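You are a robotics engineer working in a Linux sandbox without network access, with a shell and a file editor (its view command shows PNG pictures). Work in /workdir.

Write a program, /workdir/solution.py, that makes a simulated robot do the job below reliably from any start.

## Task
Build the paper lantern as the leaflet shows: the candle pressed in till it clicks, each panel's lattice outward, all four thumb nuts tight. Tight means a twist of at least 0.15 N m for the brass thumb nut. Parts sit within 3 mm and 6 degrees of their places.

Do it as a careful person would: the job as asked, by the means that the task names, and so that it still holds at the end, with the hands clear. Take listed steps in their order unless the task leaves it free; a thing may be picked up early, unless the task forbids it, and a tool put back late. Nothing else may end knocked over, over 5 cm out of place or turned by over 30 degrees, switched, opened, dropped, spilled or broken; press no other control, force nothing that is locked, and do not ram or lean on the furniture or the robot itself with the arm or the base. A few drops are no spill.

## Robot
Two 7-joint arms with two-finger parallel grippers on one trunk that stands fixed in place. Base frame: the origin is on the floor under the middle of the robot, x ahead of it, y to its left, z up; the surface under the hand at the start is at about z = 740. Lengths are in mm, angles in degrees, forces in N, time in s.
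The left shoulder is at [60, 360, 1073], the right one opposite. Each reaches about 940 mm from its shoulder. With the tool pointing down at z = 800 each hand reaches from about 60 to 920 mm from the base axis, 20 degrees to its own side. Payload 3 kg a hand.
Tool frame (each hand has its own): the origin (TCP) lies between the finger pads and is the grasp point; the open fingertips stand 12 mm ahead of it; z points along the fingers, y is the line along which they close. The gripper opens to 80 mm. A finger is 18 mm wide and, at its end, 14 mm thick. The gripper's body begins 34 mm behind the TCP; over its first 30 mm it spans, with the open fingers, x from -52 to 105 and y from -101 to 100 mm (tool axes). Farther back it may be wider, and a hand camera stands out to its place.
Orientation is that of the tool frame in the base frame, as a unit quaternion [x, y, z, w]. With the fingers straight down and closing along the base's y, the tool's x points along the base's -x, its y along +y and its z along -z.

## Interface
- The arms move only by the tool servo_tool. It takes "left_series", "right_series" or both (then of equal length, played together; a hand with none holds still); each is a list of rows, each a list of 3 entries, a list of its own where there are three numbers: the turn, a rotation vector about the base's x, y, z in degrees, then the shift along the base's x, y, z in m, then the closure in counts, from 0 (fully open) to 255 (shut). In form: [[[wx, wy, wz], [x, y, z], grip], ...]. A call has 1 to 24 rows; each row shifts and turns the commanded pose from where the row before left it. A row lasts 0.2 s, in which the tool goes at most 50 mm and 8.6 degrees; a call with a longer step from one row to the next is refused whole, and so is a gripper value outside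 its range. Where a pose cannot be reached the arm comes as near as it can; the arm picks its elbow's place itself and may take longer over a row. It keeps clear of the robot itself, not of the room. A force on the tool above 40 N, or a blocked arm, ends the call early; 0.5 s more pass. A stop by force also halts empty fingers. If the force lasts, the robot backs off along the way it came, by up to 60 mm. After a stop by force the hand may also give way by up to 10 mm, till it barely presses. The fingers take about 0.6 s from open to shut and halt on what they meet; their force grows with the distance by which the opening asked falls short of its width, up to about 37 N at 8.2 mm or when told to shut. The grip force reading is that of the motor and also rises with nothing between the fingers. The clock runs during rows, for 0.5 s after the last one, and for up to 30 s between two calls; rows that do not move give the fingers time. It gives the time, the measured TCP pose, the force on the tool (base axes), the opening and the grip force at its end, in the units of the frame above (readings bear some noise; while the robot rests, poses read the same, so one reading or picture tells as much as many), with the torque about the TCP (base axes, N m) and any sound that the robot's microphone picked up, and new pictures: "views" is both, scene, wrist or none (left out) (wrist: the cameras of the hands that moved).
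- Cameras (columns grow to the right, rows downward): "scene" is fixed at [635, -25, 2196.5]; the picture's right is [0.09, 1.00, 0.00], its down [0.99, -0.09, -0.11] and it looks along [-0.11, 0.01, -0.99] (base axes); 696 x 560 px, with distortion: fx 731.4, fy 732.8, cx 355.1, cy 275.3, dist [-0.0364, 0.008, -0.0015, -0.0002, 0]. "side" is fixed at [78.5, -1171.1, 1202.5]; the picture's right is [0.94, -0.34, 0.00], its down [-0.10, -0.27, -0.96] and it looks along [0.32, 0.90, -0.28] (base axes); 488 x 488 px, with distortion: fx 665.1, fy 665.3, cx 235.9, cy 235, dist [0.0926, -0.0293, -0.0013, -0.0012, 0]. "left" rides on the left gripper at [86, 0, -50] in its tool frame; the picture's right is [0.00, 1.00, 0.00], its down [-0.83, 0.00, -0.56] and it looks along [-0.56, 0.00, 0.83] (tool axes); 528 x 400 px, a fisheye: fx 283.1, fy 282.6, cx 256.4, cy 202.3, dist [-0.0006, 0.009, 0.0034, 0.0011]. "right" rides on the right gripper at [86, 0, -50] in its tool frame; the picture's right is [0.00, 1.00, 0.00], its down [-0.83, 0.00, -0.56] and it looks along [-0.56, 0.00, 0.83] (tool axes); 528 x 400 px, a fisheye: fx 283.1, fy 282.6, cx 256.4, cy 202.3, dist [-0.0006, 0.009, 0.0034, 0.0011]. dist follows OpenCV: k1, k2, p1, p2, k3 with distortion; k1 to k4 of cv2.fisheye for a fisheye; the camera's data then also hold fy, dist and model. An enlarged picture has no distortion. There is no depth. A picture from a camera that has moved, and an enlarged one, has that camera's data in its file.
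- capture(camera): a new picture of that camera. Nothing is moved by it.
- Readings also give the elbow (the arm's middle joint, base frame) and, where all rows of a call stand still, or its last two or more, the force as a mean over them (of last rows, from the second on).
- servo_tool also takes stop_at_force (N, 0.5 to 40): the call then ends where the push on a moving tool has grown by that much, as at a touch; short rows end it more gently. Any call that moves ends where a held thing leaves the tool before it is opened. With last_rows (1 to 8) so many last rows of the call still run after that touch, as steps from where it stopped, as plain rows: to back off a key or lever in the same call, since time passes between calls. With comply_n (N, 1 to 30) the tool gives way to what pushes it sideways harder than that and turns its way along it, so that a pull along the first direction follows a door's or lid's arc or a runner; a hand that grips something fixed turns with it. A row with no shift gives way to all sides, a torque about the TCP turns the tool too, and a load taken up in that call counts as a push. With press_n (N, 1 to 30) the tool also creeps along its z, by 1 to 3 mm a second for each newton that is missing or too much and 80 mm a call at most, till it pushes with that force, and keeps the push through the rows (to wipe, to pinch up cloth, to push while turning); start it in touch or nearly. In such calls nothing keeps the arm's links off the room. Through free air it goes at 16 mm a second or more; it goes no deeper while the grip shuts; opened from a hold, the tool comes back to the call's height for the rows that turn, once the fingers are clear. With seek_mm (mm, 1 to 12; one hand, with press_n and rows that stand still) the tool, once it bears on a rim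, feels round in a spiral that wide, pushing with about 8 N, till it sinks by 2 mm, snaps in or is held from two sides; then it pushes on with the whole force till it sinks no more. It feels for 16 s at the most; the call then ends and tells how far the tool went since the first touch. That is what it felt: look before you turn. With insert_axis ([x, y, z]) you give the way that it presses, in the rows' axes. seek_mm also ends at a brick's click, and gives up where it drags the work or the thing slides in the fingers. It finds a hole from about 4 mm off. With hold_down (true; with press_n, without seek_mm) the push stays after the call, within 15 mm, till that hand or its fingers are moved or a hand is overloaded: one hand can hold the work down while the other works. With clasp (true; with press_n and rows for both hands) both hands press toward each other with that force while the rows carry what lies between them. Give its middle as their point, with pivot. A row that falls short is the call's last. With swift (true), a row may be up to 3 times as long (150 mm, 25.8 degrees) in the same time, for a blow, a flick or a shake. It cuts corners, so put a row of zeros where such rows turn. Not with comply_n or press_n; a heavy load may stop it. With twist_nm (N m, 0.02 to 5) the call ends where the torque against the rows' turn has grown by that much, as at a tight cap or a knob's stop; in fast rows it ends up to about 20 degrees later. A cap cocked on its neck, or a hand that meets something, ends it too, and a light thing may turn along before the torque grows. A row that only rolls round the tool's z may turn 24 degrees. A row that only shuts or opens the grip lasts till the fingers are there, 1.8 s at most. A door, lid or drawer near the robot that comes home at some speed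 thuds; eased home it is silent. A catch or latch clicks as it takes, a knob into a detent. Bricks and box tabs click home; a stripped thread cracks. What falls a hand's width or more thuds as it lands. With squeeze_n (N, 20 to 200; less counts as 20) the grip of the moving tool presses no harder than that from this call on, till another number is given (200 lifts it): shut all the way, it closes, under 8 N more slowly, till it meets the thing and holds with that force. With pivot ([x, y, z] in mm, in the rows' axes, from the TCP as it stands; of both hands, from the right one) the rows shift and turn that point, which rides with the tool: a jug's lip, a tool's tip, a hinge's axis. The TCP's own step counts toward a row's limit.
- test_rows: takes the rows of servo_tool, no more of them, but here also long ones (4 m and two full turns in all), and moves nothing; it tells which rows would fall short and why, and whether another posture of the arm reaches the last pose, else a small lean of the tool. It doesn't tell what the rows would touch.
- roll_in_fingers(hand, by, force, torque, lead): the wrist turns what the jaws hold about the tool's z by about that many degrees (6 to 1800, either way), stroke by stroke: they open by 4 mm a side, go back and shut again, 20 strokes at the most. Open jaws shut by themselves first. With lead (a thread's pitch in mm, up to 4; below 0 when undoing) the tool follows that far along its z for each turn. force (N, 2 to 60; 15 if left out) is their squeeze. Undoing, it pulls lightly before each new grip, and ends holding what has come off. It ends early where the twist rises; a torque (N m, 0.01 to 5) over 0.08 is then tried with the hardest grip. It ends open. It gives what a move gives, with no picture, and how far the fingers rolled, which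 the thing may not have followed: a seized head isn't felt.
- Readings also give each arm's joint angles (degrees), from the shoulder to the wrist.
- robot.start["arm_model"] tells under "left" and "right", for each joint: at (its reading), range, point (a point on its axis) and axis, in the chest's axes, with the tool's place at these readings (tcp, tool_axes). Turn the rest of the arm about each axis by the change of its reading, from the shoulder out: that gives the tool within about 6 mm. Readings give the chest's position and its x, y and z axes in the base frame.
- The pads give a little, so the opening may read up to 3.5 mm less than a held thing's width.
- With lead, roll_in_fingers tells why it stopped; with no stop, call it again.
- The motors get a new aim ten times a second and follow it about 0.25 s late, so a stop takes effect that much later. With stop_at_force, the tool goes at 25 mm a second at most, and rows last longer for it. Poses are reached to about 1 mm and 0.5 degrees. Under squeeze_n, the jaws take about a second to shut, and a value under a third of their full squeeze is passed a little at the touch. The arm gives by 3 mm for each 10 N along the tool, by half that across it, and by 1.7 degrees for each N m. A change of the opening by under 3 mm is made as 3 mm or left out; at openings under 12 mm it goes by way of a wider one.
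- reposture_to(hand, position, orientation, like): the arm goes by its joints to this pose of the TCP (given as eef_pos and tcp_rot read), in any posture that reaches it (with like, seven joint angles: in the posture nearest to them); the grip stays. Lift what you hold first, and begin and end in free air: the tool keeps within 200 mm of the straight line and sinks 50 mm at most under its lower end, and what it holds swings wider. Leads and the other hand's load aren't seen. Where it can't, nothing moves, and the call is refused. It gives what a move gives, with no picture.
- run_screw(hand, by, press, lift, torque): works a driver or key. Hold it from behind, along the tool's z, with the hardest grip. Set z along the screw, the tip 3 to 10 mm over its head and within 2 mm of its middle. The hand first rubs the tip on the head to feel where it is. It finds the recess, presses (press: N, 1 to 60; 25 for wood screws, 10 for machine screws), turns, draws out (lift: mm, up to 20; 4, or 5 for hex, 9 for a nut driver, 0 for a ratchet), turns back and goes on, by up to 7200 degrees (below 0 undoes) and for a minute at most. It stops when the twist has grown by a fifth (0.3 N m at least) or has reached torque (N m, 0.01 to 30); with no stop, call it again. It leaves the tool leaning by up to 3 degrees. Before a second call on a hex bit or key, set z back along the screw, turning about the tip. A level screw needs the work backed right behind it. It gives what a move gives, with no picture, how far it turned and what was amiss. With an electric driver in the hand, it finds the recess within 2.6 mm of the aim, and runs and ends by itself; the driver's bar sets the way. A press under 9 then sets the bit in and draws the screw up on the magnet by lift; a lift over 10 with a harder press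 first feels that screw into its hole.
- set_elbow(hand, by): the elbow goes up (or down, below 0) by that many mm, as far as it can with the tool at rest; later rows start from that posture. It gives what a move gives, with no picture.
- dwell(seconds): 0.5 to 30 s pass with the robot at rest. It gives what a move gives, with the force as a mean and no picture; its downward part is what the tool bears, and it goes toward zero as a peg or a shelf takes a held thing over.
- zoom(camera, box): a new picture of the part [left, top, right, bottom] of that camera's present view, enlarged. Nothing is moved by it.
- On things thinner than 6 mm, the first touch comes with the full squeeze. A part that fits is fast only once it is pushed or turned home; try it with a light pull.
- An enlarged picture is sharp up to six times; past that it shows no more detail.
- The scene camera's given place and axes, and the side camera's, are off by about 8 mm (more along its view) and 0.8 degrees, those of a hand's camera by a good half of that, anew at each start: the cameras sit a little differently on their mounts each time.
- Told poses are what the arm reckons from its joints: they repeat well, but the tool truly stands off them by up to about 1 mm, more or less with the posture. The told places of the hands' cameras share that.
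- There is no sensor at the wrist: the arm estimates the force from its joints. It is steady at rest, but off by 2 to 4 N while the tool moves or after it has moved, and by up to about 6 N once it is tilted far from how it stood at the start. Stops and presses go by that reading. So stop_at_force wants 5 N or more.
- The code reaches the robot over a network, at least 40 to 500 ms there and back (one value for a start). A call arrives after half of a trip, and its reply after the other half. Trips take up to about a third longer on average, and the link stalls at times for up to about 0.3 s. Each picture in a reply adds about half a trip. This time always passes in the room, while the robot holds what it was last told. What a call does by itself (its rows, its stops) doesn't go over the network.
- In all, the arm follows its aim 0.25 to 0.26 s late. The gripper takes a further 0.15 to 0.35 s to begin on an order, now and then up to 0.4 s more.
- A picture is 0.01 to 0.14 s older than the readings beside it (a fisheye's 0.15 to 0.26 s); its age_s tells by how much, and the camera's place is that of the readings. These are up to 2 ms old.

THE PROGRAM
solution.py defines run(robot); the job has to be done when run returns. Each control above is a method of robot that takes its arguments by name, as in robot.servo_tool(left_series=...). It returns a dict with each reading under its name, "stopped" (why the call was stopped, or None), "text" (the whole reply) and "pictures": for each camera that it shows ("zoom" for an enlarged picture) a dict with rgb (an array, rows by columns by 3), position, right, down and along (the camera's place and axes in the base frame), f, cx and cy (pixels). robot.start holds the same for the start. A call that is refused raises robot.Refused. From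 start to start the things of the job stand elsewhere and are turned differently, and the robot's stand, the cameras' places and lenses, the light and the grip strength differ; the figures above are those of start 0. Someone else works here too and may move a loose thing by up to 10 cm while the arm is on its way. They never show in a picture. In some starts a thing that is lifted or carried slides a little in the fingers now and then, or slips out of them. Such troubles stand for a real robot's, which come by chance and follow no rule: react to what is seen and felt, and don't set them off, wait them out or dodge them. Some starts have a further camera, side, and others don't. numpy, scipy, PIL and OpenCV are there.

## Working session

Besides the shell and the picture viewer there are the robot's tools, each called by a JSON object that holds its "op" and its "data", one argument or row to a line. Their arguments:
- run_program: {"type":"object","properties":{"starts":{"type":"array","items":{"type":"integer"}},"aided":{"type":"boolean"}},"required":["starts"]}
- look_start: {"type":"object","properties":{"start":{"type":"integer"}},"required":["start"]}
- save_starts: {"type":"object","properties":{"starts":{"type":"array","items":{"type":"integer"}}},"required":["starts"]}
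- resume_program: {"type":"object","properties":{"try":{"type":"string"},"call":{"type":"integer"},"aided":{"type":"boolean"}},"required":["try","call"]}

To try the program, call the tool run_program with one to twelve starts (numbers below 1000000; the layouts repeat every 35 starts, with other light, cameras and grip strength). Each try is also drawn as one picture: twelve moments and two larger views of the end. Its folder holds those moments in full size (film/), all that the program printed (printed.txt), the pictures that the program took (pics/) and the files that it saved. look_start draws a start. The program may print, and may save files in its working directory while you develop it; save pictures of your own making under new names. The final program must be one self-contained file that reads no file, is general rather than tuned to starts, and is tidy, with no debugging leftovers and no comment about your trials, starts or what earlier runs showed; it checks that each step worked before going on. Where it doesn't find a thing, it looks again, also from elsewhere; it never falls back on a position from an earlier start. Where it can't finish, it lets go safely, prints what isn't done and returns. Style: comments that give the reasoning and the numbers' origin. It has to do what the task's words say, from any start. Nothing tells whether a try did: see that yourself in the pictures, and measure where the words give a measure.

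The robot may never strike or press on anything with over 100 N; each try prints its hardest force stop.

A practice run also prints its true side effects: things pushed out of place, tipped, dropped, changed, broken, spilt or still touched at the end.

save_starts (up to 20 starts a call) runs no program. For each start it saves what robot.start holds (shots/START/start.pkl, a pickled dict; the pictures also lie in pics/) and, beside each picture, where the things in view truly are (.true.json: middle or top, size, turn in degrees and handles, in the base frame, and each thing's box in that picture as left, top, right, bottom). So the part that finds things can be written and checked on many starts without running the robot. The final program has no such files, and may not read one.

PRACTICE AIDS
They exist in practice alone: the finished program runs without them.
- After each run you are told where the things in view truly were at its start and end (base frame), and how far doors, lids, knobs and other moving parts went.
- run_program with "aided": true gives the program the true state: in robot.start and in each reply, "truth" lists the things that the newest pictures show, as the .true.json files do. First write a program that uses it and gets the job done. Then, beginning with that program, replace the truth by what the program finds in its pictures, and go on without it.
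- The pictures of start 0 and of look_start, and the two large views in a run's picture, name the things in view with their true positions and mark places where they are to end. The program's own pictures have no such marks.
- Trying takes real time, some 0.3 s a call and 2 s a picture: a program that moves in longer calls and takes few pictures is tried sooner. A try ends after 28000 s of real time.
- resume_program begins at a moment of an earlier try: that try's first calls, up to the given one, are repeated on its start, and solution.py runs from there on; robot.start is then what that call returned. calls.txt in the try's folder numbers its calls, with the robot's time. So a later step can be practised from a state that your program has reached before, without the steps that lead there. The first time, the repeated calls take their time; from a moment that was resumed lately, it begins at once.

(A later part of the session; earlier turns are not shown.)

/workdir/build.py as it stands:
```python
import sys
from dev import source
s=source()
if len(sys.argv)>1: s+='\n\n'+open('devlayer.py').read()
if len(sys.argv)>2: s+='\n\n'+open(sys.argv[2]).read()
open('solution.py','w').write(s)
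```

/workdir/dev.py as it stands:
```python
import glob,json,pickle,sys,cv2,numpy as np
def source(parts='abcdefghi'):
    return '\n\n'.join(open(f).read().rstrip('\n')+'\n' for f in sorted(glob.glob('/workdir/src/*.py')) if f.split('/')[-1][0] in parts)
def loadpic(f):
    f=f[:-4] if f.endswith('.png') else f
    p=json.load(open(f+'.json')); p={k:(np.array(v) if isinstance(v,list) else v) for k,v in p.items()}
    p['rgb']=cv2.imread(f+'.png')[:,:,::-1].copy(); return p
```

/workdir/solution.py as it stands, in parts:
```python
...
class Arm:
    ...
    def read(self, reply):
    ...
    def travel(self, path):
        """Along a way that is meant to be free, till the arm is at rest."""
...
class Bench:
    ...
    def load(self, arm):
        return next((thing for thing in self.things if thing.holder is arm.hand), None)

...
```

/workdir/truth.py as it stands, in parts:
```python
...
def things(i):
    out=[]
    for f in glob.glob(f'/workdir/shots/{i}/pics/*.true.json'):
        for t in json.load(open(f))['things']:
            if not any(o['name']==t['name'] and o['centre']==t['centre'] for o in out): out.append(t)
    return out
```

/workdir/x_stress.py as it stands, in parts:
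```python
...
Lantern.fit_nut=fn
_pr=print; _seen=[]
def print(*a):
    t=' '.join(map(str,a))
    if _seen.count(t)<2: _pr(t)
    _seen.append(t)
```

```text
truly, at the start (base frame, mm): lantern base middle [790.0, -54.0, 760.0], turned 5.0 degrees; lantern post middle [679.0, -201.0, 835.0], turned 6.0 degrees; paper panel middle [717.0, 120.0, 812.0], turned -86.0 degrees; lantern post middle [685.0, -260.0, 835.0], turned -84.0 degrees; paper panel middle [761.0, 123.0, 812.0], turned -86.0 degrees; lantern post middle [745.0, -254.0, 835.0], turned 96.0 degrees; paper panel middle [797.0, 125.0, 812.0], turned -86.0 degrees; lantern post middle [739.0, -194.0, 835.0], turned -174.0 degrees; paper panel middle [841.0, 128.0, 812.0], turned -86.0 degrees; lantern top frame middle [575.0, 286.0, 747.0], turned -94.0 degrees; candle middle [489.0, -101.0, 758.0], turned -104.0 degrees; brass thumb nut middle [863.0, -338.0, 748.0], turned -9.0 degrees; brass thumb nut middle [810.0, -330.0, 748.0], turned -57.0 degrees; brass thumb nut middle [789.0, -464.0, 748.0], turned -126.0 degrees; brass thumb nut middle [674.0, -389.0, 748.0], turned -96.0 degrees; post stand middle [712.0, -227.0, 754.0], turned -84.0 degrees
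truly, at the end (base frame, mm): lantern base middle [790.0, -54.0, 760.0], turned 5.0 degrees; lantern post middle [679.0, -201.0, 835.0], turned 6.0 degrees; paper panel middle [717.0, 120.0, 812.0], turned -86.0 degrees; lantern post middle [685.0, -260.0, 835.0], turned -84.0 degrees; paper panel middle [761.0, 123.0, 812.0], turned -86.0 degrees; lantern post middle [745.0, -254.0, 835.0], turned 96.0 degrees; paper panel middle [797.0, 125.0, 812.0], turned -86.0 degrees; lantern post middle [739.0, -194.0, 835.0], turned -174.0 degrees; paper panel middle [841.0, 128.0, 812.0], turned -86.0 degrees; lantern top frame middle [575.0, 286.0, 747.0], turned -94.0 degrees; candle middle [489.0, -101.0, 758.0], turned -104.0 degrees; brass thumb nut middle [863.0, -338.0, 748.0], turned -9.0 degrees; brass thumb nut middle [810.0, -330.0, 748.0], turned -57.0 degrees; brass thumb nut middle [789.0, -464.0, 748.0], turned -126.0 degrees; brass thumb nut middle [674.0, -389.0, 748.0], turned -96.0 degrees; post stand middle [712.0, -227.0, 754.0], turned -84.0 degrees
Traceback (most recent call last):
  File "solution.py", line 2937, in run
    try: _run(Spy(robot))
         ~~~~^^^^^^^^^^^^
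  File "solution.py", line 2849, in run
    lantern.build()
    ~~~~~~~~~~~~~^^
  File "solution.py", line 2767, in build
    self.attempt(self.survey, lambda: self.surveyed, 3)
    ~~~~~~~~~~~~^^^^^^^^^^^^^^^^^^^^^^^^^^^^^^^^^^^^^^^
  File "solution.py", line 2957, in attempt
    return _attempt(s,st,done,tries)
  File "solution.py", line 2783, in attempt
    step()
    ~~~~^^
  File "solution.py", line 2956, in st
    step()
    ~~~~^^
  File "solution.py", line 2886, in g
    if enter: log('>',name,*[sh(x) for x in a]); ST['depth']+=1
              ~~~^^^^^^^^^^^^^^^^^^^^^^^^^^^^^^
  File "solution.py", line 2860, in log
    def log(*a): print(f"{ST['calls']:4d} {ST['t']:6.0f}"+'  '*ST['depth'],*a,file=LOG)
                 ~~~~~^^^^^^^^^^^^^^^^^^^^^^^^^^^^^^^^^^^^^^^^^^^^^^^^^^^^^^^^^^^^^^^^^
TypeError: print() got an unexpected keyword argument 'file'

During handling of the above exception, another exception occurred:

Traceback (most recent call last):
  File "solution.py", line 2938, in run
    except Exception: log(traceback.format_exc()); print(traceback.format_exc()[-600:])
                      ~~~^^^^^^^^^^^^^^^^^^^^^^^^
  File "solution.py", line 2860, in log
    def log(*a): print(f"{ST['calls']:4d} {ST['t']:6.0f}"+'  '*ST['depth'],*a,file=LOG)
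                 ~~~~~^^^^^^^^^^^^^^^^^^^^^^^^^^^^^^^^^^^^^^^^^^^^^^^^^^^^^^^^^^^^^^^^^
TypeError: print() got an unexpected keyword argument 'file'

start 173: the program crashed; ended at 0 s after 0 calls; force stops 0; side effects: none; picture: runs/078_start173/film.png
truly, at the start (base frame, mm): lantern base middle [575.0, -106.0, 760.0], turned -86.0 degrees; lantern post middle [710.0, -229.0, 835.0], turned 12.0 degrees; paper panel middle [587.0, 71.0, 812.0], turned -66.0 degrees; lantern post middle [723.0, -288.0, 835.0], turned -78.0 degrees; paper panel middle [627.0, 89.0, 812.0], turned -66.0 degrees; lantern post middle [782.0, -275.0, 835.0], turned 102.0 degrees; paper panel middle [659.0, 104.0, 812.0], turned -66.0 degrees; lantern post middle [769.0, -216.0, 835.0], turned -168.0 degrees; paper panel middle [700.0, 123.0, 812.0], turned -66.0 degrees; lantern top frame middle [741.0, 329.0, 747.0], turned 15.0 degrees; candle middle [754.0, -109.0, 758.0], turned -68.0 degrees; brass thumb nut middle [605.0, -250.0, 748.0], turned 13.0 degrees; brass thumb nut middle [860.0, -310.0, 748.0], turned -148.0 degrees; brass thumb nut middle [584.0, -313.0, 748.0], turned -44.0 degrees; brass thumb nut middle [816.0, -373.0, 748.0], turned 18.0 degrees; panel stand middle [643.0, 97.0, 753.0], turned -66.0 degrees
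truly, at the end (base frame, mm): lantern base middle [575.0, -106.0, 760.0], turned -86.0 degrees; lantern post middle [710.0, -229.0, 835.0], turned 12.0 degrees; paper panel middle [587.0, 71.0, 812.0], turned -66.0 degrees; lantern post middle [723.0, -288.0, 835.0], turned -78.0 degrees; paper panel middle [627.0, 89.0, 812.0], turned -66.0 degrees; lantern post middle [782.0, -275.0, 835.0], turned 102.0 degrees; paper panel middle [659.0, 104.0, 812.0], turned -66.0 degrees; lantern post middle [769.0, -216.0, 835.0], turned -168.0 degrees; paper panel middle [700.0, 123.0, 812.0], turned -66.0 degrees; lantern top frame middle [741.0, 329.0, 747.0], turned 15.0 degrees; candle middle [754.0, -109.0, 758.0], turned -68.0 degrees; brass thumb nut middle [605.0, -250.0, 748.0], turned 13.0 degrees; brass thumb nut middle [860.0, -310.0, 748.0], turned -148.0 degrees; brass thumb nut middle [584.0, -313.0, 748.0], turned -44.0 degrees; brass thumb nut middle [816.0, -373.0, 748.0], turned 18.0 degrees; panel stand middle [643.0, 97.0, 753.0], turned -66.0 degrees
Traceback (most recent call last):
  File "solution.py", line 2937, in run
    try: _run(Spy(robot))
         ~~~~^^^^^^^^^^^^
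  File "solution.py", line 2849, in run
    lantern.build()
    ~~~~~~~~~~~~~^^
  File "solution.py", line 2767, in build
    self.attempt(self.survey, lambda: self.surveyed, 3)
    ~~~~~~~~~~~~^^^^^^^^^^^^^^^^^^^^^^^^^^^^^^^^^^^^^^^
  File "solution.py", line 2957, in attempt
    return _attempt(s,st,done,tries)
  File "solution.py", line 2783, in attempt
    step()
    ~~~~^^
  File "solution.py", line 2956, in st
    step()
    ~~~~^^
  File "solution.py", line 2886, in g
    if enter: log('>',name,*[sh(x) for x in a]); ST['depth']+=1
              ~~~^^^^^^^^^^^^^^^^^^^^^^^^^^^^^^
  File "solution.py", line 2860, in log
    def log(*a): print(f"{ST['calls']:4d} {ST['t']:6.0f}"+'  '*ST['depth'],*a,file=LOG)
                 ~~~~~^^^^^^^^^^^^^^^^^^^^^^^^^^^^^^^^^^^^^^^^^^^^^^^^^^^^^^^^^^^^^^^^^
TypeError: print() got an unexpected keyword argument 'file'

During handling of the above exception, another exception occurred:

Traceback (most recent call last):
  File "solution.py", line 2938, in run
    except Exception: log(traceback.format_exc()); print(traceback.format_exc()[-600:])
                      ~~~^^^^^^^^^^^^^^^^^^^^^^^^
  File "solution.py", line 2860, in log
    def log(*a): print(f"{ST['calls']:4d} {ST['t']:6.0f}"+'  '*ST['depth'],*a,file=LOG)
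                 ~~~~~^^^^^^^^^^^^^^^^^^^^^^^^^^^^^^^^^^^^^^^^^^^^^^^^^^^^^^^^^^^^^^^^^
TypeError: print() got an unexpected keyword argument 'file'

start 174: the program crashed; ended at 0 s after 0 calls; force stops 0; side effects: none; picture: runs/078_start174/film.png
truly, at the start (base frame, mm): lantern base middle [538.0, 82.0, 760.0], turned 167.0 degrees; lantern post middle [825.0, -36.0, 835.0], turned -12.0 degrees; paper panel middle [591.0, 347.0, 812.0], turned -95.0 degrees; lantern post middle [813.0, -95.0, 835.0], turned -102.0 degrees; paper panel middle [635.0, 343.0, 812.0], turned -95.0 degrees; lantern post middle [871.0, -107.0, 835.0], turned 78.0 degrees; paper panel middle [671.0, 340.0, 812.0], turned -95.0 degrees; lantern post middle [884.0, -49.0, 835.0], turned 168.0 degrees; paper panel middle [715.0, 336.0, 812.0], turned -95.0 degrees; lantern top frame middle [695.0, 571.0, 747.0], turned -109.0 degrees; candle middle [854.0, 303.0, 758.0], turned -127.0 degrees; brass thumb nut middle [655.0, -149.0, 748.0], turned -70.0 degrees; brass thumb nut middle [706.0, -134.0, 748.0], turned 178.0 degrees; brass thumb nut middle [843.0, 125.0, 748.0], turned 46.0 degrees; brass thumb nut middle [675.0, 46.0, 748.0], turned -147.0 degrees; post stand middle [848.0, -72.0, 754.0], turned -102.0 degrees
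truly, at the end (base frame, mm): lantern base middle [538.0, 82.0, 760.0], turned 167.0 degrees; lantern post middle [825.0, -36.0, 835.0], turned -12.0 degrees; paper panel middle [591.0, 347.0, 812.0], turned -95.0 degrees; lantern post middle [813.0, -95.0, 835.0], turned -102.0 degrees; paper panel middle [635.0, 343.0, 812.0], turned -95.0 degrees; lantern post middle [871.0, -107.0, 835.0], turned 78.0 degrees; paper panel middle [671.0, 340.0, 812.0], turned -95.0 degrees; lantern post middle [884.0, -49.0, 835.0], turned 168.0 degrees; paper panel middle [715.0, 336.0, 812.0], turned -95.0 degrees; lantern top frame middle [695.0, 571.0, 747.0], turned -109.0 degrees; candle middle [854.0, 303.0, 758.0], turned -127.0 degrees; brass thumb nut middle [655.0, -149.0, 748.0], turned -70.0 degrees; brass thumb nut middle [706.0, -134.0, 748.0], turned 178.0 degrees; brass thumb nut middle [843.0, 125.0, 748.0], turned 46.0 degrees; brass thumb nut middle [675.0, 46.0, 748.0], turned -147.0 degrees; post stand middle [848.0, -72.0, 754.0], turned -102.0 degrees
Traceback (most recent call last):
  File "solution.py", line 2937, in run
    try: _run(Spy(robot))
         ~~~~^^^^^^^^^^^^
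  File "solution.py", line 2849, in run
    lantern.build()
    ~~~~~~~~~~~~~^^
  File "solution.py", line 2767, in build
    self.attempt(self.survey, lambda: self.surveyed, 3)
    ~~~~~~~~~~~~^^^^^^^^^^^^^^^^^^^^^^^^^^^^^^^^^^^^^^^
  File "solution.py", line 2957, in attempt
    return _attempt(s,st,done,tries)
  File "solution.py", line 2783, in attempt
    step()
    ~~~~^^
  File "solution.py", line 2956, in st
    step()
    ~~~~^^
  File "solution.py", line 2886, in g
    if enter: log('>',name,*[sh(x) for x in a]); ST['depth']+=1
              ~~~^^^^^^^^^^^^^^^^^^^^^^^^^^^^^^
  File "solution.py", line 2860, in log
    def log(*a): print(f"{ST['calls']:4d} {ST['t']:6.0f}"+'  '*ST['depth'],*a,file=LOG)
                 ~~~~~^^^^^^^^^^^^^^^^^^^^^^^^^^^^^^^^^^^^^^^^^^^^^^^^^^^^^^^^^^^^^^^^^
TypeError: print() got an unexpected keyword argument 'file'

During handling of the above exception, another exception occurred:

Traceback (most recent call last):
  File "solution.py", line 2938, in run
    except Exception: log(traceback.format_exc()); print(traceback.format_exc()[-600:])
                      ~~~^^^^^^^^^^^^^^^^^^^^^^^^
  File "solution.py", line 2860, in log
    def log(*a): print(f"{ST['calls']:4d} {ST['t']:6.0f}"+'  '*ST['depth'],*a,file=LOG)
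                 ~~~~~^^^^^^^^^^^^^^^^^^^^^^^^^^^^^^^^^^^^^^^^^^^^^^^^^^^^^^^^^^^^^^^^^
TypeError: print() got an unexpected keyword argument 'file'

start 175: the program crashed; ended at 0 s after 0 calls; force stops 0; side effects: none; picture: runs/078_start175/film.png
truly, at the start (base frame, mm): lantern base middle [503.0, -68.0, 760.0], turned 88.0 degrees; lantern post middle [644.0, -164.0, 835.0], turned 16.0 degrees; paper panel middle [642.0, 225.0, 812.0], turned -100.0 degrees; lantern post middle [660.0, -221.0, 835.0], turned -74.0 degrees; paper panel middle [686.0, 217.0, 812.0], turned -100.0 degrees; lantern post middle [718.0, -205.0, 835.0], turned 106.0 degrees; paper panel middle [721.0, 211.0, 812.0], turned -100.0 degrees; lantern post middle [701.0, -147.0, 835.0], turned -164.0 degrees; paper panel middle [764.0, 204.0, 812.0], turned -100.0 degrees; lantern top frame middle [440.0, 354.0, 747.0], turned -92.0 degrees; candle middle [461.0, -413.0, 758.0], turned -143.0 degrees; brass thumb nut middle [752.0, 6.0, 748.0], turned -92.0 degrees; brass thumb nut middle [545.0, -182.0, 748.0], turned -176.0 degrees; brass thumb nut middle [671.0, -336.0, 748.0], turned -168.0 degrees; brass thumb nut middle [697.0, -45.0, 748.0], turned 90.0 degrees; panel stand middle [703.0, 214.0, 753.0], turned -100.0 degrees
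truly, at the end (base frame, mm): lantern base middle [503.0, -68.0, 760.0], turned 88.0 degrees; lantern post middle [644.0, -164.0, 835.0], turned 16.0 degrees; paper panel middle [642.0, 225.0, 812.0], turned -100.0 degrees; lantern post middle [660.0, -221.0, 835.0], turned -74.0 degrees; paper panel middle [686.0, 217.0, 812.0], turned -100.0 degrees; lantern post middle [718.0, -205.0, 835.0], turned 106.0 degrees; paper panel middle [721.0, 211.0, 812.0], turned -100.0 degrees; lantern post middle [701.0, -147.0, 835.0], turned -164.0 degrees; paper panel middle [764.0, 204.0, 812.0], turned -100.0 degrees; lantern top frame middle [440.0, 354.0, 747.0], turned -92.0 degrees; candle middle [461.0, -413.0, 758.0], turned -143.0 degrees; brass thumb nut middle [752.0, 6.0, 748.0], turned -92.0 degrees; brass thumb nut middle [545.0, -182.0, 748.0], turned -176.0 degrees; brass thumb nut middle [671.0, -336.0, 748.0], turned -168.0 degrees; brass thumb nut middle [697.0, -45.0, 748.0], turned 90.0 degrees; panel stand middle [703.0, 214.0, 753.0], turned -100.0 degrees
Traceback (most recent call last):
  File "solution.py", line 2937, in run
    try: _run(Spy(robot))
         ~~~~^^^^^^^^^^^^
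  File "solution.py", line 2849, in run
    lantern.build()
    ~~~~~~~~~~~~~^^
  File "solution.py", line 2767, in build
    self.attempt(self.survey, lambda: self.surveyed, 3)
    ~~~~~~~~~~~~^^^^^^^^^^^^^^^^^^^^^^^^^^^^^^^^^^^^^^^
  File "solution.py", line 2957, in attempt
    return _attempt(s,st,done,tries)
  File "solution.py", line 2783, in attempt
    step()
    ~~~~^^
  File "solution.py", line 2956, in st
    step()
    ~~~~^^
  File "solution.py", line 2886, in g
    if enter: log('>',name,*[sh(x) for x in a]); ST['depth']+=1
              ~~~^^^^^^^^^^^^^^^^^^^^^^^^^^^^^^
  File "solution.py", line 2860, in log
    def log(*a): print(f"{ST['calls']:4d} {ST['t']:6.0f}"+'  '*ST['depth'],*a,file=LOG)
                 ~~~~~^^^^^^^^^^^^^^^^^^^^^^^^^^^^^^^^^^^^^^^^^^^^^^^^^^^^^^^^^^^^^^^^^
TypeError: print() got an unexpected keyword argument 'file'

During handling of the above exception, another exception occurred:

Traceback (most recent call last):
  File "solution.py", line 2938, in run
    except Exception: log(traceback.format_exc()); print(traceback.format_exc()[-600:])
                      ~~~^^^^^^^^^^^^^^^^^^^^^^^^
  File "solution.py", line 2860, in log
    def log(*a): print(f"{ST['calls']:4d} {ST['t']:6.0f}"+'  '*ST['depth'],*a,file=LOG)
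                 ~~~~~^^^^^^^^^^^^^^^^^^^^^^^^^^^^^^^^^^^^^^^^^^^^^^^^^^^^^^^^^^^^^^^^^
TypeError: print() got an unexpected keyword argument 'file'

start 176: the program crashed; ended at 0 s after 0 calls; force stops 0; side effects: none; picture: runs/078_start176/film.png
truly, at the start (base frame, mm): lantern base middle [646.0, 29.0, 760.0], turned 161.0 degrees; lantern post middle [670.0, -110.0, 835.0], turned 0.0 degrees; paper panel middle [631.0, 230.0, 812.0], turned -96.0 degrees; lantern post middle [670.0, -170.0, 835.0], turned -90.0 degrees; paper panel middle [675.0, 225.0, 812.0], turned -96.0 degrees; lantern post middle [730.0, -170.0, 835.0], turned 90.0 degrees; paper panel middle [711.0, 221.0, 812.0], turned -96.0 degrees; lantern post middle [730.0, -110.0, 835.0], turned -180.0 degrees; paper panel middle [755.0, 216.0, 812.0], turned -96.0 degrees; lantern top frame middle [470.0, 339.0, 747.0], turned 127.0 degrees; candle middle [667.0, -292.0, 758.0], turned 145.0 degrees; brass thumb nut middle [741.0, -234.0, 748.0], turned -89.0 degrees; brass thumb nut middle [526.0, -115.0, 748.0], turned -71.0 degrees; brass thumb nut middle [863.0, -302.0, 748.0], turned 87.0 degrees; brass thumb nut middle [393.0, -196.0, 748.0], turned 97.0 degrees; panel stand middle [693.0, 223.0, 753.0], turned -96.0 degrees
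truly, at the end (base frame, mm): lantern base middle [646.0, 29.0, 760.0], turned 161.0 degrees; lantern post middle [670.0, -110.0, 835.0], turned 0.0 degrees; paper panel middle [631.0, 230.0, 812.0], turned -96.0 degrees; lantern post middle [670.0, -170.0, 835.0], turned -90.0 degrees; paper panel middle [675.0, 225.0, 812.0], turned -96.0 degrees; lantern post middle [730.0, -170.0, 835.0], turned 90.0 degrees; paper panel middle [711.0, 221.0, 812.0], turned -96.0 degrees; lantern post middle [730.0, -110.0, 835.0], turned -180.0 degrees; paper panel middle [755.0, 216.0, 812.0], turned -96.0 degrees; lantern top frame middle [470.0, 339.0, 747.0], turned 127.0 degrees; candle middle [667.0, -292.0, 758.0], turned 145.0 degrees; brass thumb nut middle [741.0, -234.0, 748.0], turned -89.0 degrees; brass thumb nut middle [526.0, -115.0, 748.0], turned -71.0 degrees; brass thumb nut middle [863.0, -302.0, 748.0], turned 87.0 degrees; brass thumb nut middle [393.0, -196.0, 748.0], turned 97.0 degrees; panel stand middle [693.0, 223.0, 753.0], turned -96.0 degrees
Traceback (most recent call last):
  File "solution.py", line 2937, in run
    try: _run(Spy(robot))
         ~~~~^^^^^^^^^^^^
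  File "solution.py", line 2849, in run
    lantern.build()
    ~~~~~~~~~~~~~^^
  File "solution.py", line 2767, in build
    self.attempt(self.survey, lambda: self.surveyed, 3)
    ~~~~~~~~~~~~^^^^^^^^^^^^^^^^^^^^^^^^^^^^^^^^^^^^^^^
  File "solution.py", line 2957, in attempt
    return _attempt(s,st,done,tries)
  File "solution.py", line 2783, in attempt
    step()
    ~~~~^^
  File "solution.py", line 2956, in st
    step()
    ~~~~^^
  File "solution.py", line 2886, in g
    if enter: log('>',name,*[sh(x) for x in a]); ST['depth']+=1
              ~~~^^^^^^^^^^^^^^^^^^^^^^^^^^^^^^
  File "solution.py", line 2860, in log
    def log(*a): print(f"{ST['calls']:4d} {ST['t']:6.0f}"+'  '*ST['depth'],*a,file=LOG)
                 ~~~~~^^^^^^^^^^^^^^^^^^^^^^^^^^^^^^^^^^^^^^^^^^^^^^^^^^^^^^^^^^^^^^^^^
TypeError: print() got an unexpected keyword argument 'file'

During handling of the above exception, another exception occurred:

Traceback (most recent call last):
  File "solution.py", line 2938, in run
    except Exception: log(traceback.format_exc()); print(traceback.format_exc()[-600:])
                      ~~~^^^^^^^^^^^^^^^^^^^^^^^^
  File "solution.py", line 2860, in log
    def log(*a): print(f"{ST['calls']:4d} {ST['t']:6.0f}"+'  '*ST['depth'],*a,file=LOG)
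                 ~~~~~^^^^^^^^^^^^^^^^^^^^^^^^^^^^^^^^^^^^^^^^^^^^^^^^^^^^^^^^^^^^^^^^^
TypeError: print() got an unexpected keyword argument 'file'

start 177: the program crashed; ended at 0 s after 0 calls; force stops 0; side effects: none; picture: runs/078_start177/film.png
truly, at the start (base frame, mm): lantern base middle [575.0, 37.0, 760.0], turned 66.0 degrees; lantern post middle [670.0, -110.0, 835.0], turned 0.0 degrees; paper panel middle [505.0, 226.0, 812.0], turned -66.0 degrees; lantern post middle [670.0, -170.0, 835.0], turned -90.0 degrees; paper panel middle [546.0, 244.0, 812.0], turned -66.0 degrees; lantern post middle [730.0, -170.0, 835.0], turned 90.0 degrees; paper panel middle [578.0, 258.0, 812.0], turned -66.0 degrees; lantern post middle [730.0, -110.0, 835.0], turned 180.0 degrees; paper panel middle [619.0, 276.0, 812.0], turned -66.0 degrees; lantern top frame middle [613.0, 446.0, 747.0], turned -176.0 degrees; candle middle [588.0, -229.0, 758.0], turned 86.0 degrees; brass thumb nut middle [808.0, -286.0, 748.0], turned 84.0 degrees; brass thumb nut middle [763.0, -242.0, 748.0], turned -60.0 degrees; brass thumb nut middle [616.0, -100.0, 748.0], turned -91.0 degrees; brass thumb nut middle [515.0, -181.0, 748.0], turned 70.0 degrees; panel stand middle [562.0, 251.0, 753.0], turned -66.0 degrees
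truly, at the end (base frame, mm): lantern base middle [575.0, 37.0, 760.0], turned 66.0 degrees; lantern post middle [670.0, -110.0, 835.0], turned 0.0 degrees; paper panel middle [505.0, 226.0, 812.0], turned -66.0 degrees; lantern post middle [670.0, -170.0, 835.0], turned -90.0 degrees; paper panel middle [546.0, 244.0, 812.0], turned -66.0 degrees; lantern post middle [730.0, -170.0, 835.0], turned 90.0 degrees; paper panel middle [578.0, 258.0, 812.0], turned -66.0 degrees; lantern post middle [730.0, -110.0, 835.0], turned 180.0 degrees; paper panel middle [619.0, 276.0, 812.0], turned -66.0 degrees; lantern top frame middle [613.0, 446.0, 747.0], turned -176.0 degrees; candle middle [588.0, -229.0, 758.0], turned 86.0 degrees; brass thumb nut middle [808.0, -286.0, 748.0], turned 84.0 degrees; brass thumb nut middle [763.0, -242.0, 748.0], turned -60.0 degrees; brass thumb nut middle [616.0, -100.0, 748.0], turned -91.0 degrees; brass thumb nut middle [515.0, -181.0, 748.0], turned 70.0 degrees; panel stand middle [562.0, 251.0, 753.0], turned -66.0 degrees
Traceback (most recent call last):
  File "solution.py", line 2937, in run
    try: _run(Spy(robot))
         ~~~~^^^^^^^^^^^^
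  File "solution.py", line 2849, in run
    lantern.build()
    ~~~~~~~~~~~~~^^
  File "solution.py", line 2767, in build
    self.attempt(self.survey, lambda: self.surveyed, 3)
    ~~~~~~~~~~~~^^^^^^^^^^^^^^^^^^^^^^^^^^^^^^^^^^^^^^^
  File "solution.py", line 2957, in attempt
    return _attempt(s,st,done,tries)
  File "solution.py", line 2783, in attempt
    step()
    ~~~~^^
  File "solution.py", line 2956, in st
    step()
    ~~~~^^
  File "solution.py", line 2886, in g
    if enter: log('>',name,*[sh(x) for x in a]); ST['depth']+=1
              ~~~^^^^^^^^^^^^^^^^^^^^^^^^^^^^^^
  File "solution.py", line 2860, in log
    def log(*a): print(f"{ST['calls']:4d} {ST['t']:6.0f}"+'  '*ST['depth'],*a,file=LOG)
                 ~~~~~^^^^^^^^^^^^^^^^^^^^^^^^^^^^^^^^^^^^^^^^^^^^^^^^^^^^^^^^^^^^^^^^^
TypeError: print() got an unexpected keyword argument 'file'

During handling of the above exception, another exception occurred:

Traceback (most recent call last):
  File "solution.py", line 2938, in run
    except Exception: log(traceback.format_exc()); print(traceback.format_exc()[-600:])
                      ~~~^^^^^^^^^^^^^^^^^^^^^^^^
  File "solution.py", line 2860, in log
    def log(*a): print(f"{ST['calls']:4d} {ST['t']:6.0f}"+'  '*ST['depth'],*a,file=LOG)
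                 ~~~~~^^^^^^^^^^^^^^^^^^^^^^^^^^^^^^^^^^^^^^^^^^^^^^^^^^^^^^^^^^^^^^^^^
TypeError: print() got an unexpected keyword argument 'file'

start 178: the program crashed; ended at 0 s after 0 calls; force stops 0; side effects: none; picture: runs/078_start178/film.png
truly, at the start (base frame, mm): lantern base middle [717.0, -70.0, 760.0], turned -6.0 degrees; lantern post middle [677.0, -214.0, 835.0], turned -19.0 degrees; paper panel middle [643.0, 137.0, 812.0], turned -90.0 degrees; lantern post middle [657.0, -271.0, 835.0], turned -109.0 degrees; paper panel middle [687.0, 137.0, 812.0], turned -90.0 degrees; lantern post middle [714.0, -290.0, 835.0], turned 71.0 degrees; paper panel middle [723.0, 137.0, 812.0], turned -90.0 degrees; lantern post middle [734.0, -234.0, 835.0], turned 161.0 degrees; paper panel middle [767.0, 138.0, 812.0], turned -90.0 degrees; lantern top frame middle [567.0, 322.0, 747.0], turned 172.0 degrees; candle middle [738.0, -418.0, 758.0], turned 5.0 degrees; brass thumb nut middle [921.0, -242.0, 748.0], turned 136.0 degrees; brass thumb nut middle [462.0, -82.0, 748.0], turned -16.0 degrees; brass thumb nut middle [804.0, -245.0, 748.0], turned -56.0 degrees; brass thumb nut middle [581.0, -190.0, 748.0], turned 74.0 degrees; post stand middle [696.0, -252.0, 754.0], turned -109.0 degrees
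truly, at the end (base frame, mm): lantern base middle [717.0, -70.0, 760.0], turned -6.0 degrees; lantern post middle [677.0, -214.0, 835.0], turned -19.0 degrees; paper panel middle [643.0, 137.0, 812.0], turned -90.0 degrees; lantern post middle [657.0, -271.0, 835.0], turned -109.0 degrees; paper panel middle [687.0, 137.0, 812.0], turned -90.0 degrees; lantern post middle [714.0, -290.0, 835.0], turned 71.0 degrees; paper panel middle [723.0, 137.0, 812.0], turned -90.0 degrees; lantern post middle [734.0, -234.0, 835.0], turned 161.0 degrees; paper panel middle [767.0, 138.0, 812.0], turned -90.0 degrees; lantern top frame middle [567.0, 322.0, 747.0], turned 172.0 degrees; candle middle [738.0, -418.0, 758.0], turned 5.0 degrees; brass thumb nut middle [921.0, -242.0, 748.0], turned 136.0 degrees; brass thumb nut middle [462.0, -82.0, 748.0], turned -16.0 degrees; brass thumb nut middle [804.0, -245.0, 748.0], turned -56.0 degrees; brass thumb nut middle [581.0, -190.0, 748.0], turned 74.0 degrees; post stand middle [696.0, -252.0, 754.0], turned -109.0 degrees
Traceback (most recent call last):
  File "solution.py", line 2937, in run
    try: _run(Spy(robot))
         ~~~~^^^^^^^^^^^^
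  File "solution.py", line 2849, in run
    lantern.build()
    ~~~~~~~~~~~~~^^
  File "solution.py", line 2767, in build
    self.attempt(self.survey, lambda: self.surveyed, 3)
    ~~~~~~~~~~~~^^^^^^^^^^^^^^^^^^^^^^^^^^^^^^^^^^^^^^^
  File "solution.py", line 2957, in attempt
    return _attempt(s,st,done,tries)
  File "solution.py", line 2783, in attempt
    step()
    ~~~~^^
  File "solution.py", line 2956, in st
    step()
    ~~~~^^
  File "solution.py", line 2886, in g
    if enter: log('>',name,*[sh(x) for x in a]); ST['depth']+=1
              ~~~^^^^^^^^^^^^^^^^^^^^^^^^^^^^^^
  File "solution.py", line 2860, in log
    def log(*a): print(f"{ST['calls']:4d} {ST['t']:6.0f}"+'  '*ST['depth'],*a,file=LOG)
                 ~~~~~^^^^^^^^^^^^^^^^^^^^^^^^^^^^^^^^^^^^^^^^^^^^^^^^^^^^^^^^^^^^^^^^^
TypeError: print() got an unexpected keyword argument 'file'

During handling of the above exception, another exception occurred:

Traceback (most recent call last):
  File "solution.py", line 2938, in run
    except Exception: log(traceback.format_exc()); print(traceback.format_exc()[-600:])
                      ~~~^^^^^^^^^^^^^^^^^^^^^^^^
  File "solution.py", line 2860, in log
    def log(*a): print(f"{ST['calls']:4d} {ST['t']:6.0f}"+'  '*ST['depth'],*a,file=LOG)
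                 ~~~~~^^^^^^^^^^^^^^^^^^^^^^^^^^^^^^^^^^^^^^^^^^^^^^^^^^^^^^^^^^^^^^^^^
TypeError: print() got an unexpected keyword argument 'file'

start 179: the program crashed; ended at 0 s after 0 calls; force stops 0; side effects: none; picture: runs/078_start179/film.png
truly, at the start (base frame, mm): lantern base middle [557.0, -55.0, 760.0], turned -169.0 degrees; lantern post middle [727.0, -161.0, 835.0], turned -13.0 degrees; paper panel middle [694.0, 126.0, 812.0], turned -83.0 degrees; lantern post middle [713.0, -219.0, 835.0], turned -103.0 degrees; paper panel middle [737.0, 131.0, 812.0], turned -83.0 degrees; lantern post middle [771.0, -233.0, 835.0], turned 77.0 degrees; paper panel middle [773.0, 136.0, 812.0], turned -83.0 degrees; lantern post middle [785.0, -175.0, 835.0], turned 167.0 degrees; paper panel middle [817.0, 142.0, 812.0], turned -83.0 degrees; lantern top frame middle [661.0, 407.0, 747.0], turned 66.0 degrees; candle middle [569.0, -352.0, 758.0], turned 116.0 degrees; brass thumb nut middle [634.0, -365.0, 748.0], turned -44.0 degrees; brass thumb nut middle [613.0, -255.0, 748.0], turned 126.0 degrees; brass thumb nut middle [436.0, -101.0, 748.0], turned -139.0 degrees; brass thumb nut middle [691.0, -368.0, 748.0], turned -20.0 degrees; post stand middle [749.0, -197.0, 754.0], turned -103.0 degrees
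truly, at the end (base frame, mm): lantern base middle [557.0, -55.0, 760.0], turned -169.0 degrees; lantern post middle [727.0, -161.0, 835.0], turned -13.0 degrees; paper panel middle [694.0, 126.0, 812.0], turned -83.0 degrees; lantern post middle [713.0, -219.0, 835.0], turned -103.0 degrees; paper panel middle [737.0, 131.0, 812.0], turned -83.0 degrees; lantern post middle [771.0, -233.0, 835.0], turned 77.0 degrees; paper panel middle [773.0, 136.0, 812.0], turned -83.0 degrees; lantern post middle [785.0, -175.0, 835.0], turned 167.0 degrees; paper panel middle [817.0, 142.0, 812.0], turned -83.0 degrees; lantern top frame middle [661.0, 407.0, 747.0], turned 66.0 degrees; candle middle [569.0, -352.0, 758.0], turned 116.0 degrees; brass thumb nut middle [634.0, -365.0, 748.0], turned -44.0 degrees; brass thumb nut middle [613.0, -255.0, 748.0], turned 126.0 degrees; brass thumb nut middle [436.0, -101.0, 748.0], turned -139.0 degrees; brass thumb nut middle [691.0, -368.0, 748.0], turned -20.0 degrees; post stand middle [749.0, -197.0, 754.0], turned -103.0 degrees
Traceback (most recent call last):
  File "solution.py", line 2937, in run
    try: _run(Spy(robot))
         ~~~~^^^^^^^^^^^^
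  File "solution.py", line 2849, in run
    lantern.build()
    ~~~~~~~~~~~~~^^
  File "solution.py", line 2767, in build
    self.attempt(self.survey, lambda: self.surveyed, 3)
    ~~~~~~~~~~~~^^^^^^^^^^^^^^^^^^^^^^^^^^^^^^^^^^^^^^^
  File "solution.py", line 2957, in attempt
    return _attempt(s,st,done,tries)
  File "solution.py", line 2783, in attempt
    step()
    ~~~~^^
  File "solution.py", line 2956, in st
    step()
    ~~~~^^
  File "solution.py", line 2886, in g
    if enter: log('>',name,*[sh(x) for x in a]); ST['depth']+=1
              ~~~^^^^^^^^^^^^^^^^^^^^^^^^^^^^^^
  File "solution.py", line 2860, in log
    def log(*a): print(f"{ST['calls']:4d} {ST['t']:6.0f}"+'  '*ST['depth'],*a,file=LOG)
                 ~~~~~^^^^^^^^^^^^^^^^^^^^^^^^^^^^^^^^^^^^^^^^^^^^^^^^^^^^^^^^^^^^^^^^^
TypeError: print() got an unexpected keyword argument 'file'

During handling of the above exception, another exception occurred:

Traceback (most recent call last):
  File "solution.py", line 2938, in run
    except Exception: log(traceback.format_exc()); print(traceback.format_exc()[-600:])
                      ~~~^^^^^^^^^^^^^^^^^^^^^^^^
  File "solution.py", line 2860, in log
    def log(*a): print(f"{ST['calls']:4d} {ST['t']:6.0f}"+'  '*ST['depth'],*a,file=LOG)
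                 ~~~~~^^^^^^^^^^^^^^^^^^^^^^^^^^^^^^^^^^^^^^^^^^^^^^^^^^^^^^^^^^^^^^^^^
TypeError: print() got an unexpected keyword argument 'file'

start 180: the program crashed; ended at 0 s after 0 calls; force stops 0; side effects: none; picture: runs/078_start180/film.png
truly, at the start (base frame, mm): lantern base middle [723.0, -10.0, 760.0], turned -176.0 degrees; lantern post middle [728.0, -172.0, 835.0], turned 11.0 degrees; paper panel middle [646.0, 167.0, 812.0], turned -88.0 degrees; lantern post middle [740.0, -231.0, 835.0], turned -79.0 degrees; paper panel middle [690.0, 169.0, 812.0], turned -88.0 degrees; lantern post middle [799.0, -219.0, 835.0], turned 101.0 degrees; paper panel middle [726.0, 170.0, 812.0], turned -88.0 degrees; lantern post middle [787.0, -160.0, 835.0], turned -169.0 degrees; paper panel middle [770.0, 172.0, 812.0], turned -88.0 degrees; lantern top frame middle [830.0, 364.0, 747.0], turned 85.0 degrees; candle middle [582.0, -377.0, 758.0], turned 77.0 degrees; brass thumb nut middle [838.0, 24.0, 748.0], turned 150.0 degrees; brass thumb nut middle [804.0, -365.0, 748.0], turned -28.0 degrees; brass thumb nut middle [891.0, -297.0, 748.0], turned -92.0 degrees; brass thumb nut middle [584.0, -216.0, 748.0], turned 148.0 degrees; post stand middle [764.0, -195.0, 754.0], turned -79.0 degrees
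truly, at the end (base frame, mm): lantern base middle [723.0, -10.0, 760.0], turned -176.0 degrees; lantern post middle [728.0, -172.0, 835.0], turned 11.0 degrees; paper panel middle [646.0, 167.0, 812.0], turned -88.0 degrees; lantern post middle [740.0, -231.0, 835.0], turned -79.0 degrees; paper panel middle [690.0, 169.0, 812.0], turned -88.0 degrees; lantern post middle [799.0, -219.0, 835.0], turned 101.0 degrees; paper panel middle [726.0, 170.0, 812.0], turned -88.0 degrees; lantern post middle [787.0, -160.0, 835.0], turned -169.0 degrees; paper panel middle [770.0, 172.0, 812.0], turned -88.0 degrees; lantern top frame middle [830.0, 364.0, 747.0], turned 85.0 degrees; candle middle [582.0, -377.0, 758.0], turned 77.0 degrees; brass thumb nut middle [838.0, 24.0, 748.0], turned 150.0 degrees; brass thumb nut middle [804.0, -365.0, 748.0], turned -28.0 degrees; brass thumb nut middle [891.0, -297.0, 748.0], turned -92.0 degrees; brass thumb nut middle [584.0, -216.0, 748.0], turned 148.0 degrees; post stand middle [764.0, -195.0, 754.0], turned -79.0 degrees
Traceback (most recent call last):
  File "solution.py", line 2937, in run
    try: _run(Spy(robot))
         ~~~~^^^^^^^^^^^^
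  File "solution.py", line 2849, in run
    lantern.build()
    ~~~~~~~~~~~~~^^
  File "solution.py", line 2767, in build
    self.attempt(self.survey, lambda: self.surveyed, 3)
    ~~~~~~~~~~~~^^^^^^^^^^^^^^^^^^^^^^^^^^^^^^^^^^^^^^^
  File "solution.py", line 2957, in attempt
    return _attempt(s,st,done,tries)
  File "solution.py", line 2783, in attempt
    step()
    ~~~~^^
  File "solution.py", line 2956, in st
    step()
    ~~~~^^
  File "solution.py", line 2886, in g
    if enter: log('>',name,*[sh(x) for x in a]); ST['depth']+=1
              ~~~^^^^^^^^^^^^^^^^^^^^^^^^^^^^^^
  File "solution.py", line 2860, in log
    def log(*a): print(f"{ST['calls']:4d} {ST['t']:6.0f}"+'  '*ST['depth'],*a,file=LOG)
                 ~~~~~^^^^^^^^^^^^^^^^^^^^^^^^^^^^^^^^^^^^^^^^^^^^^^^^^^^^^^^^^^^^^^^^^
TypeError: print() got an unexpected keyword argument 'file'

During handling of the above exception, another exception occurred:

Traceback (most recent call last):
  File "solution.py", line 2938, in run
    except Exception: log(traceback.format_exc()); print(traceback.format_exc()[-600:])
                      ~~~^^^^^^^^^^^^^^^^^^^^^^^^
  File "solution.py", line 2860, in log
    def log(*a): print(f"{ST['calls']:4d} {ST['t']:6.0f}"+'  '*ST['depth'],*a,file=LOG)
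                 ~~~~~^^^^^^^^^^^^^^^^^^^^^^^^^^^^^^^^^^^^^^^^^^^^^^^^^^^^^^^^^^^^^^^^^
TypeError: print() got an unexpected keyword argument 'file'
```

```bash
cd /workdir && python3 - <<'E'
s=open('x_stress.py').read(); open('x_stress.py','w').write(s[:s.index('_pr=print')])
E
python3 build.py dev x_stress.py && cat > t_smoke.py <<'E'
# runs solution.py against a stub robot till the first picture is asked for; then exercises the staged drop
import runpy,pickle,os,numpy as np,tempfile
os.chdir(tempfile.mkdtemp())
class Stop(BaseException): pass
class R:
    start=pickle.load(open('/workdir/shots/0/start.pkl','rb')); n=0
    class Refused(Exception): pass
    def servo_tool(s,**k):
        R.n+=1
        if R.n==1: raise Stop
        return dict(R.start,stopped=None)
    capture=zoom=test_rows=reposture_to=servo_tool
g=runpy.run_path('/workdir/solution.py')
try: g['run'](R())
except Stop: print('reached the first call')
if 'SG' in g:
    b=g['ST']['job']; a=b.arms[0]; p=g['Thing']('panel',np.eye(4),a.hand); b.things.append(p); a.closure=255
    for k in range(200):
        try: a.travel([a.aim]*3)
        except g['Setback'] as e: print('raised',e,k); break
E
python3 t_smoke.py
```

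```text
reached the first call
drop (530.1 -206.4 1023.7|179.7 -0.0 179.9)
raised staged 3
```

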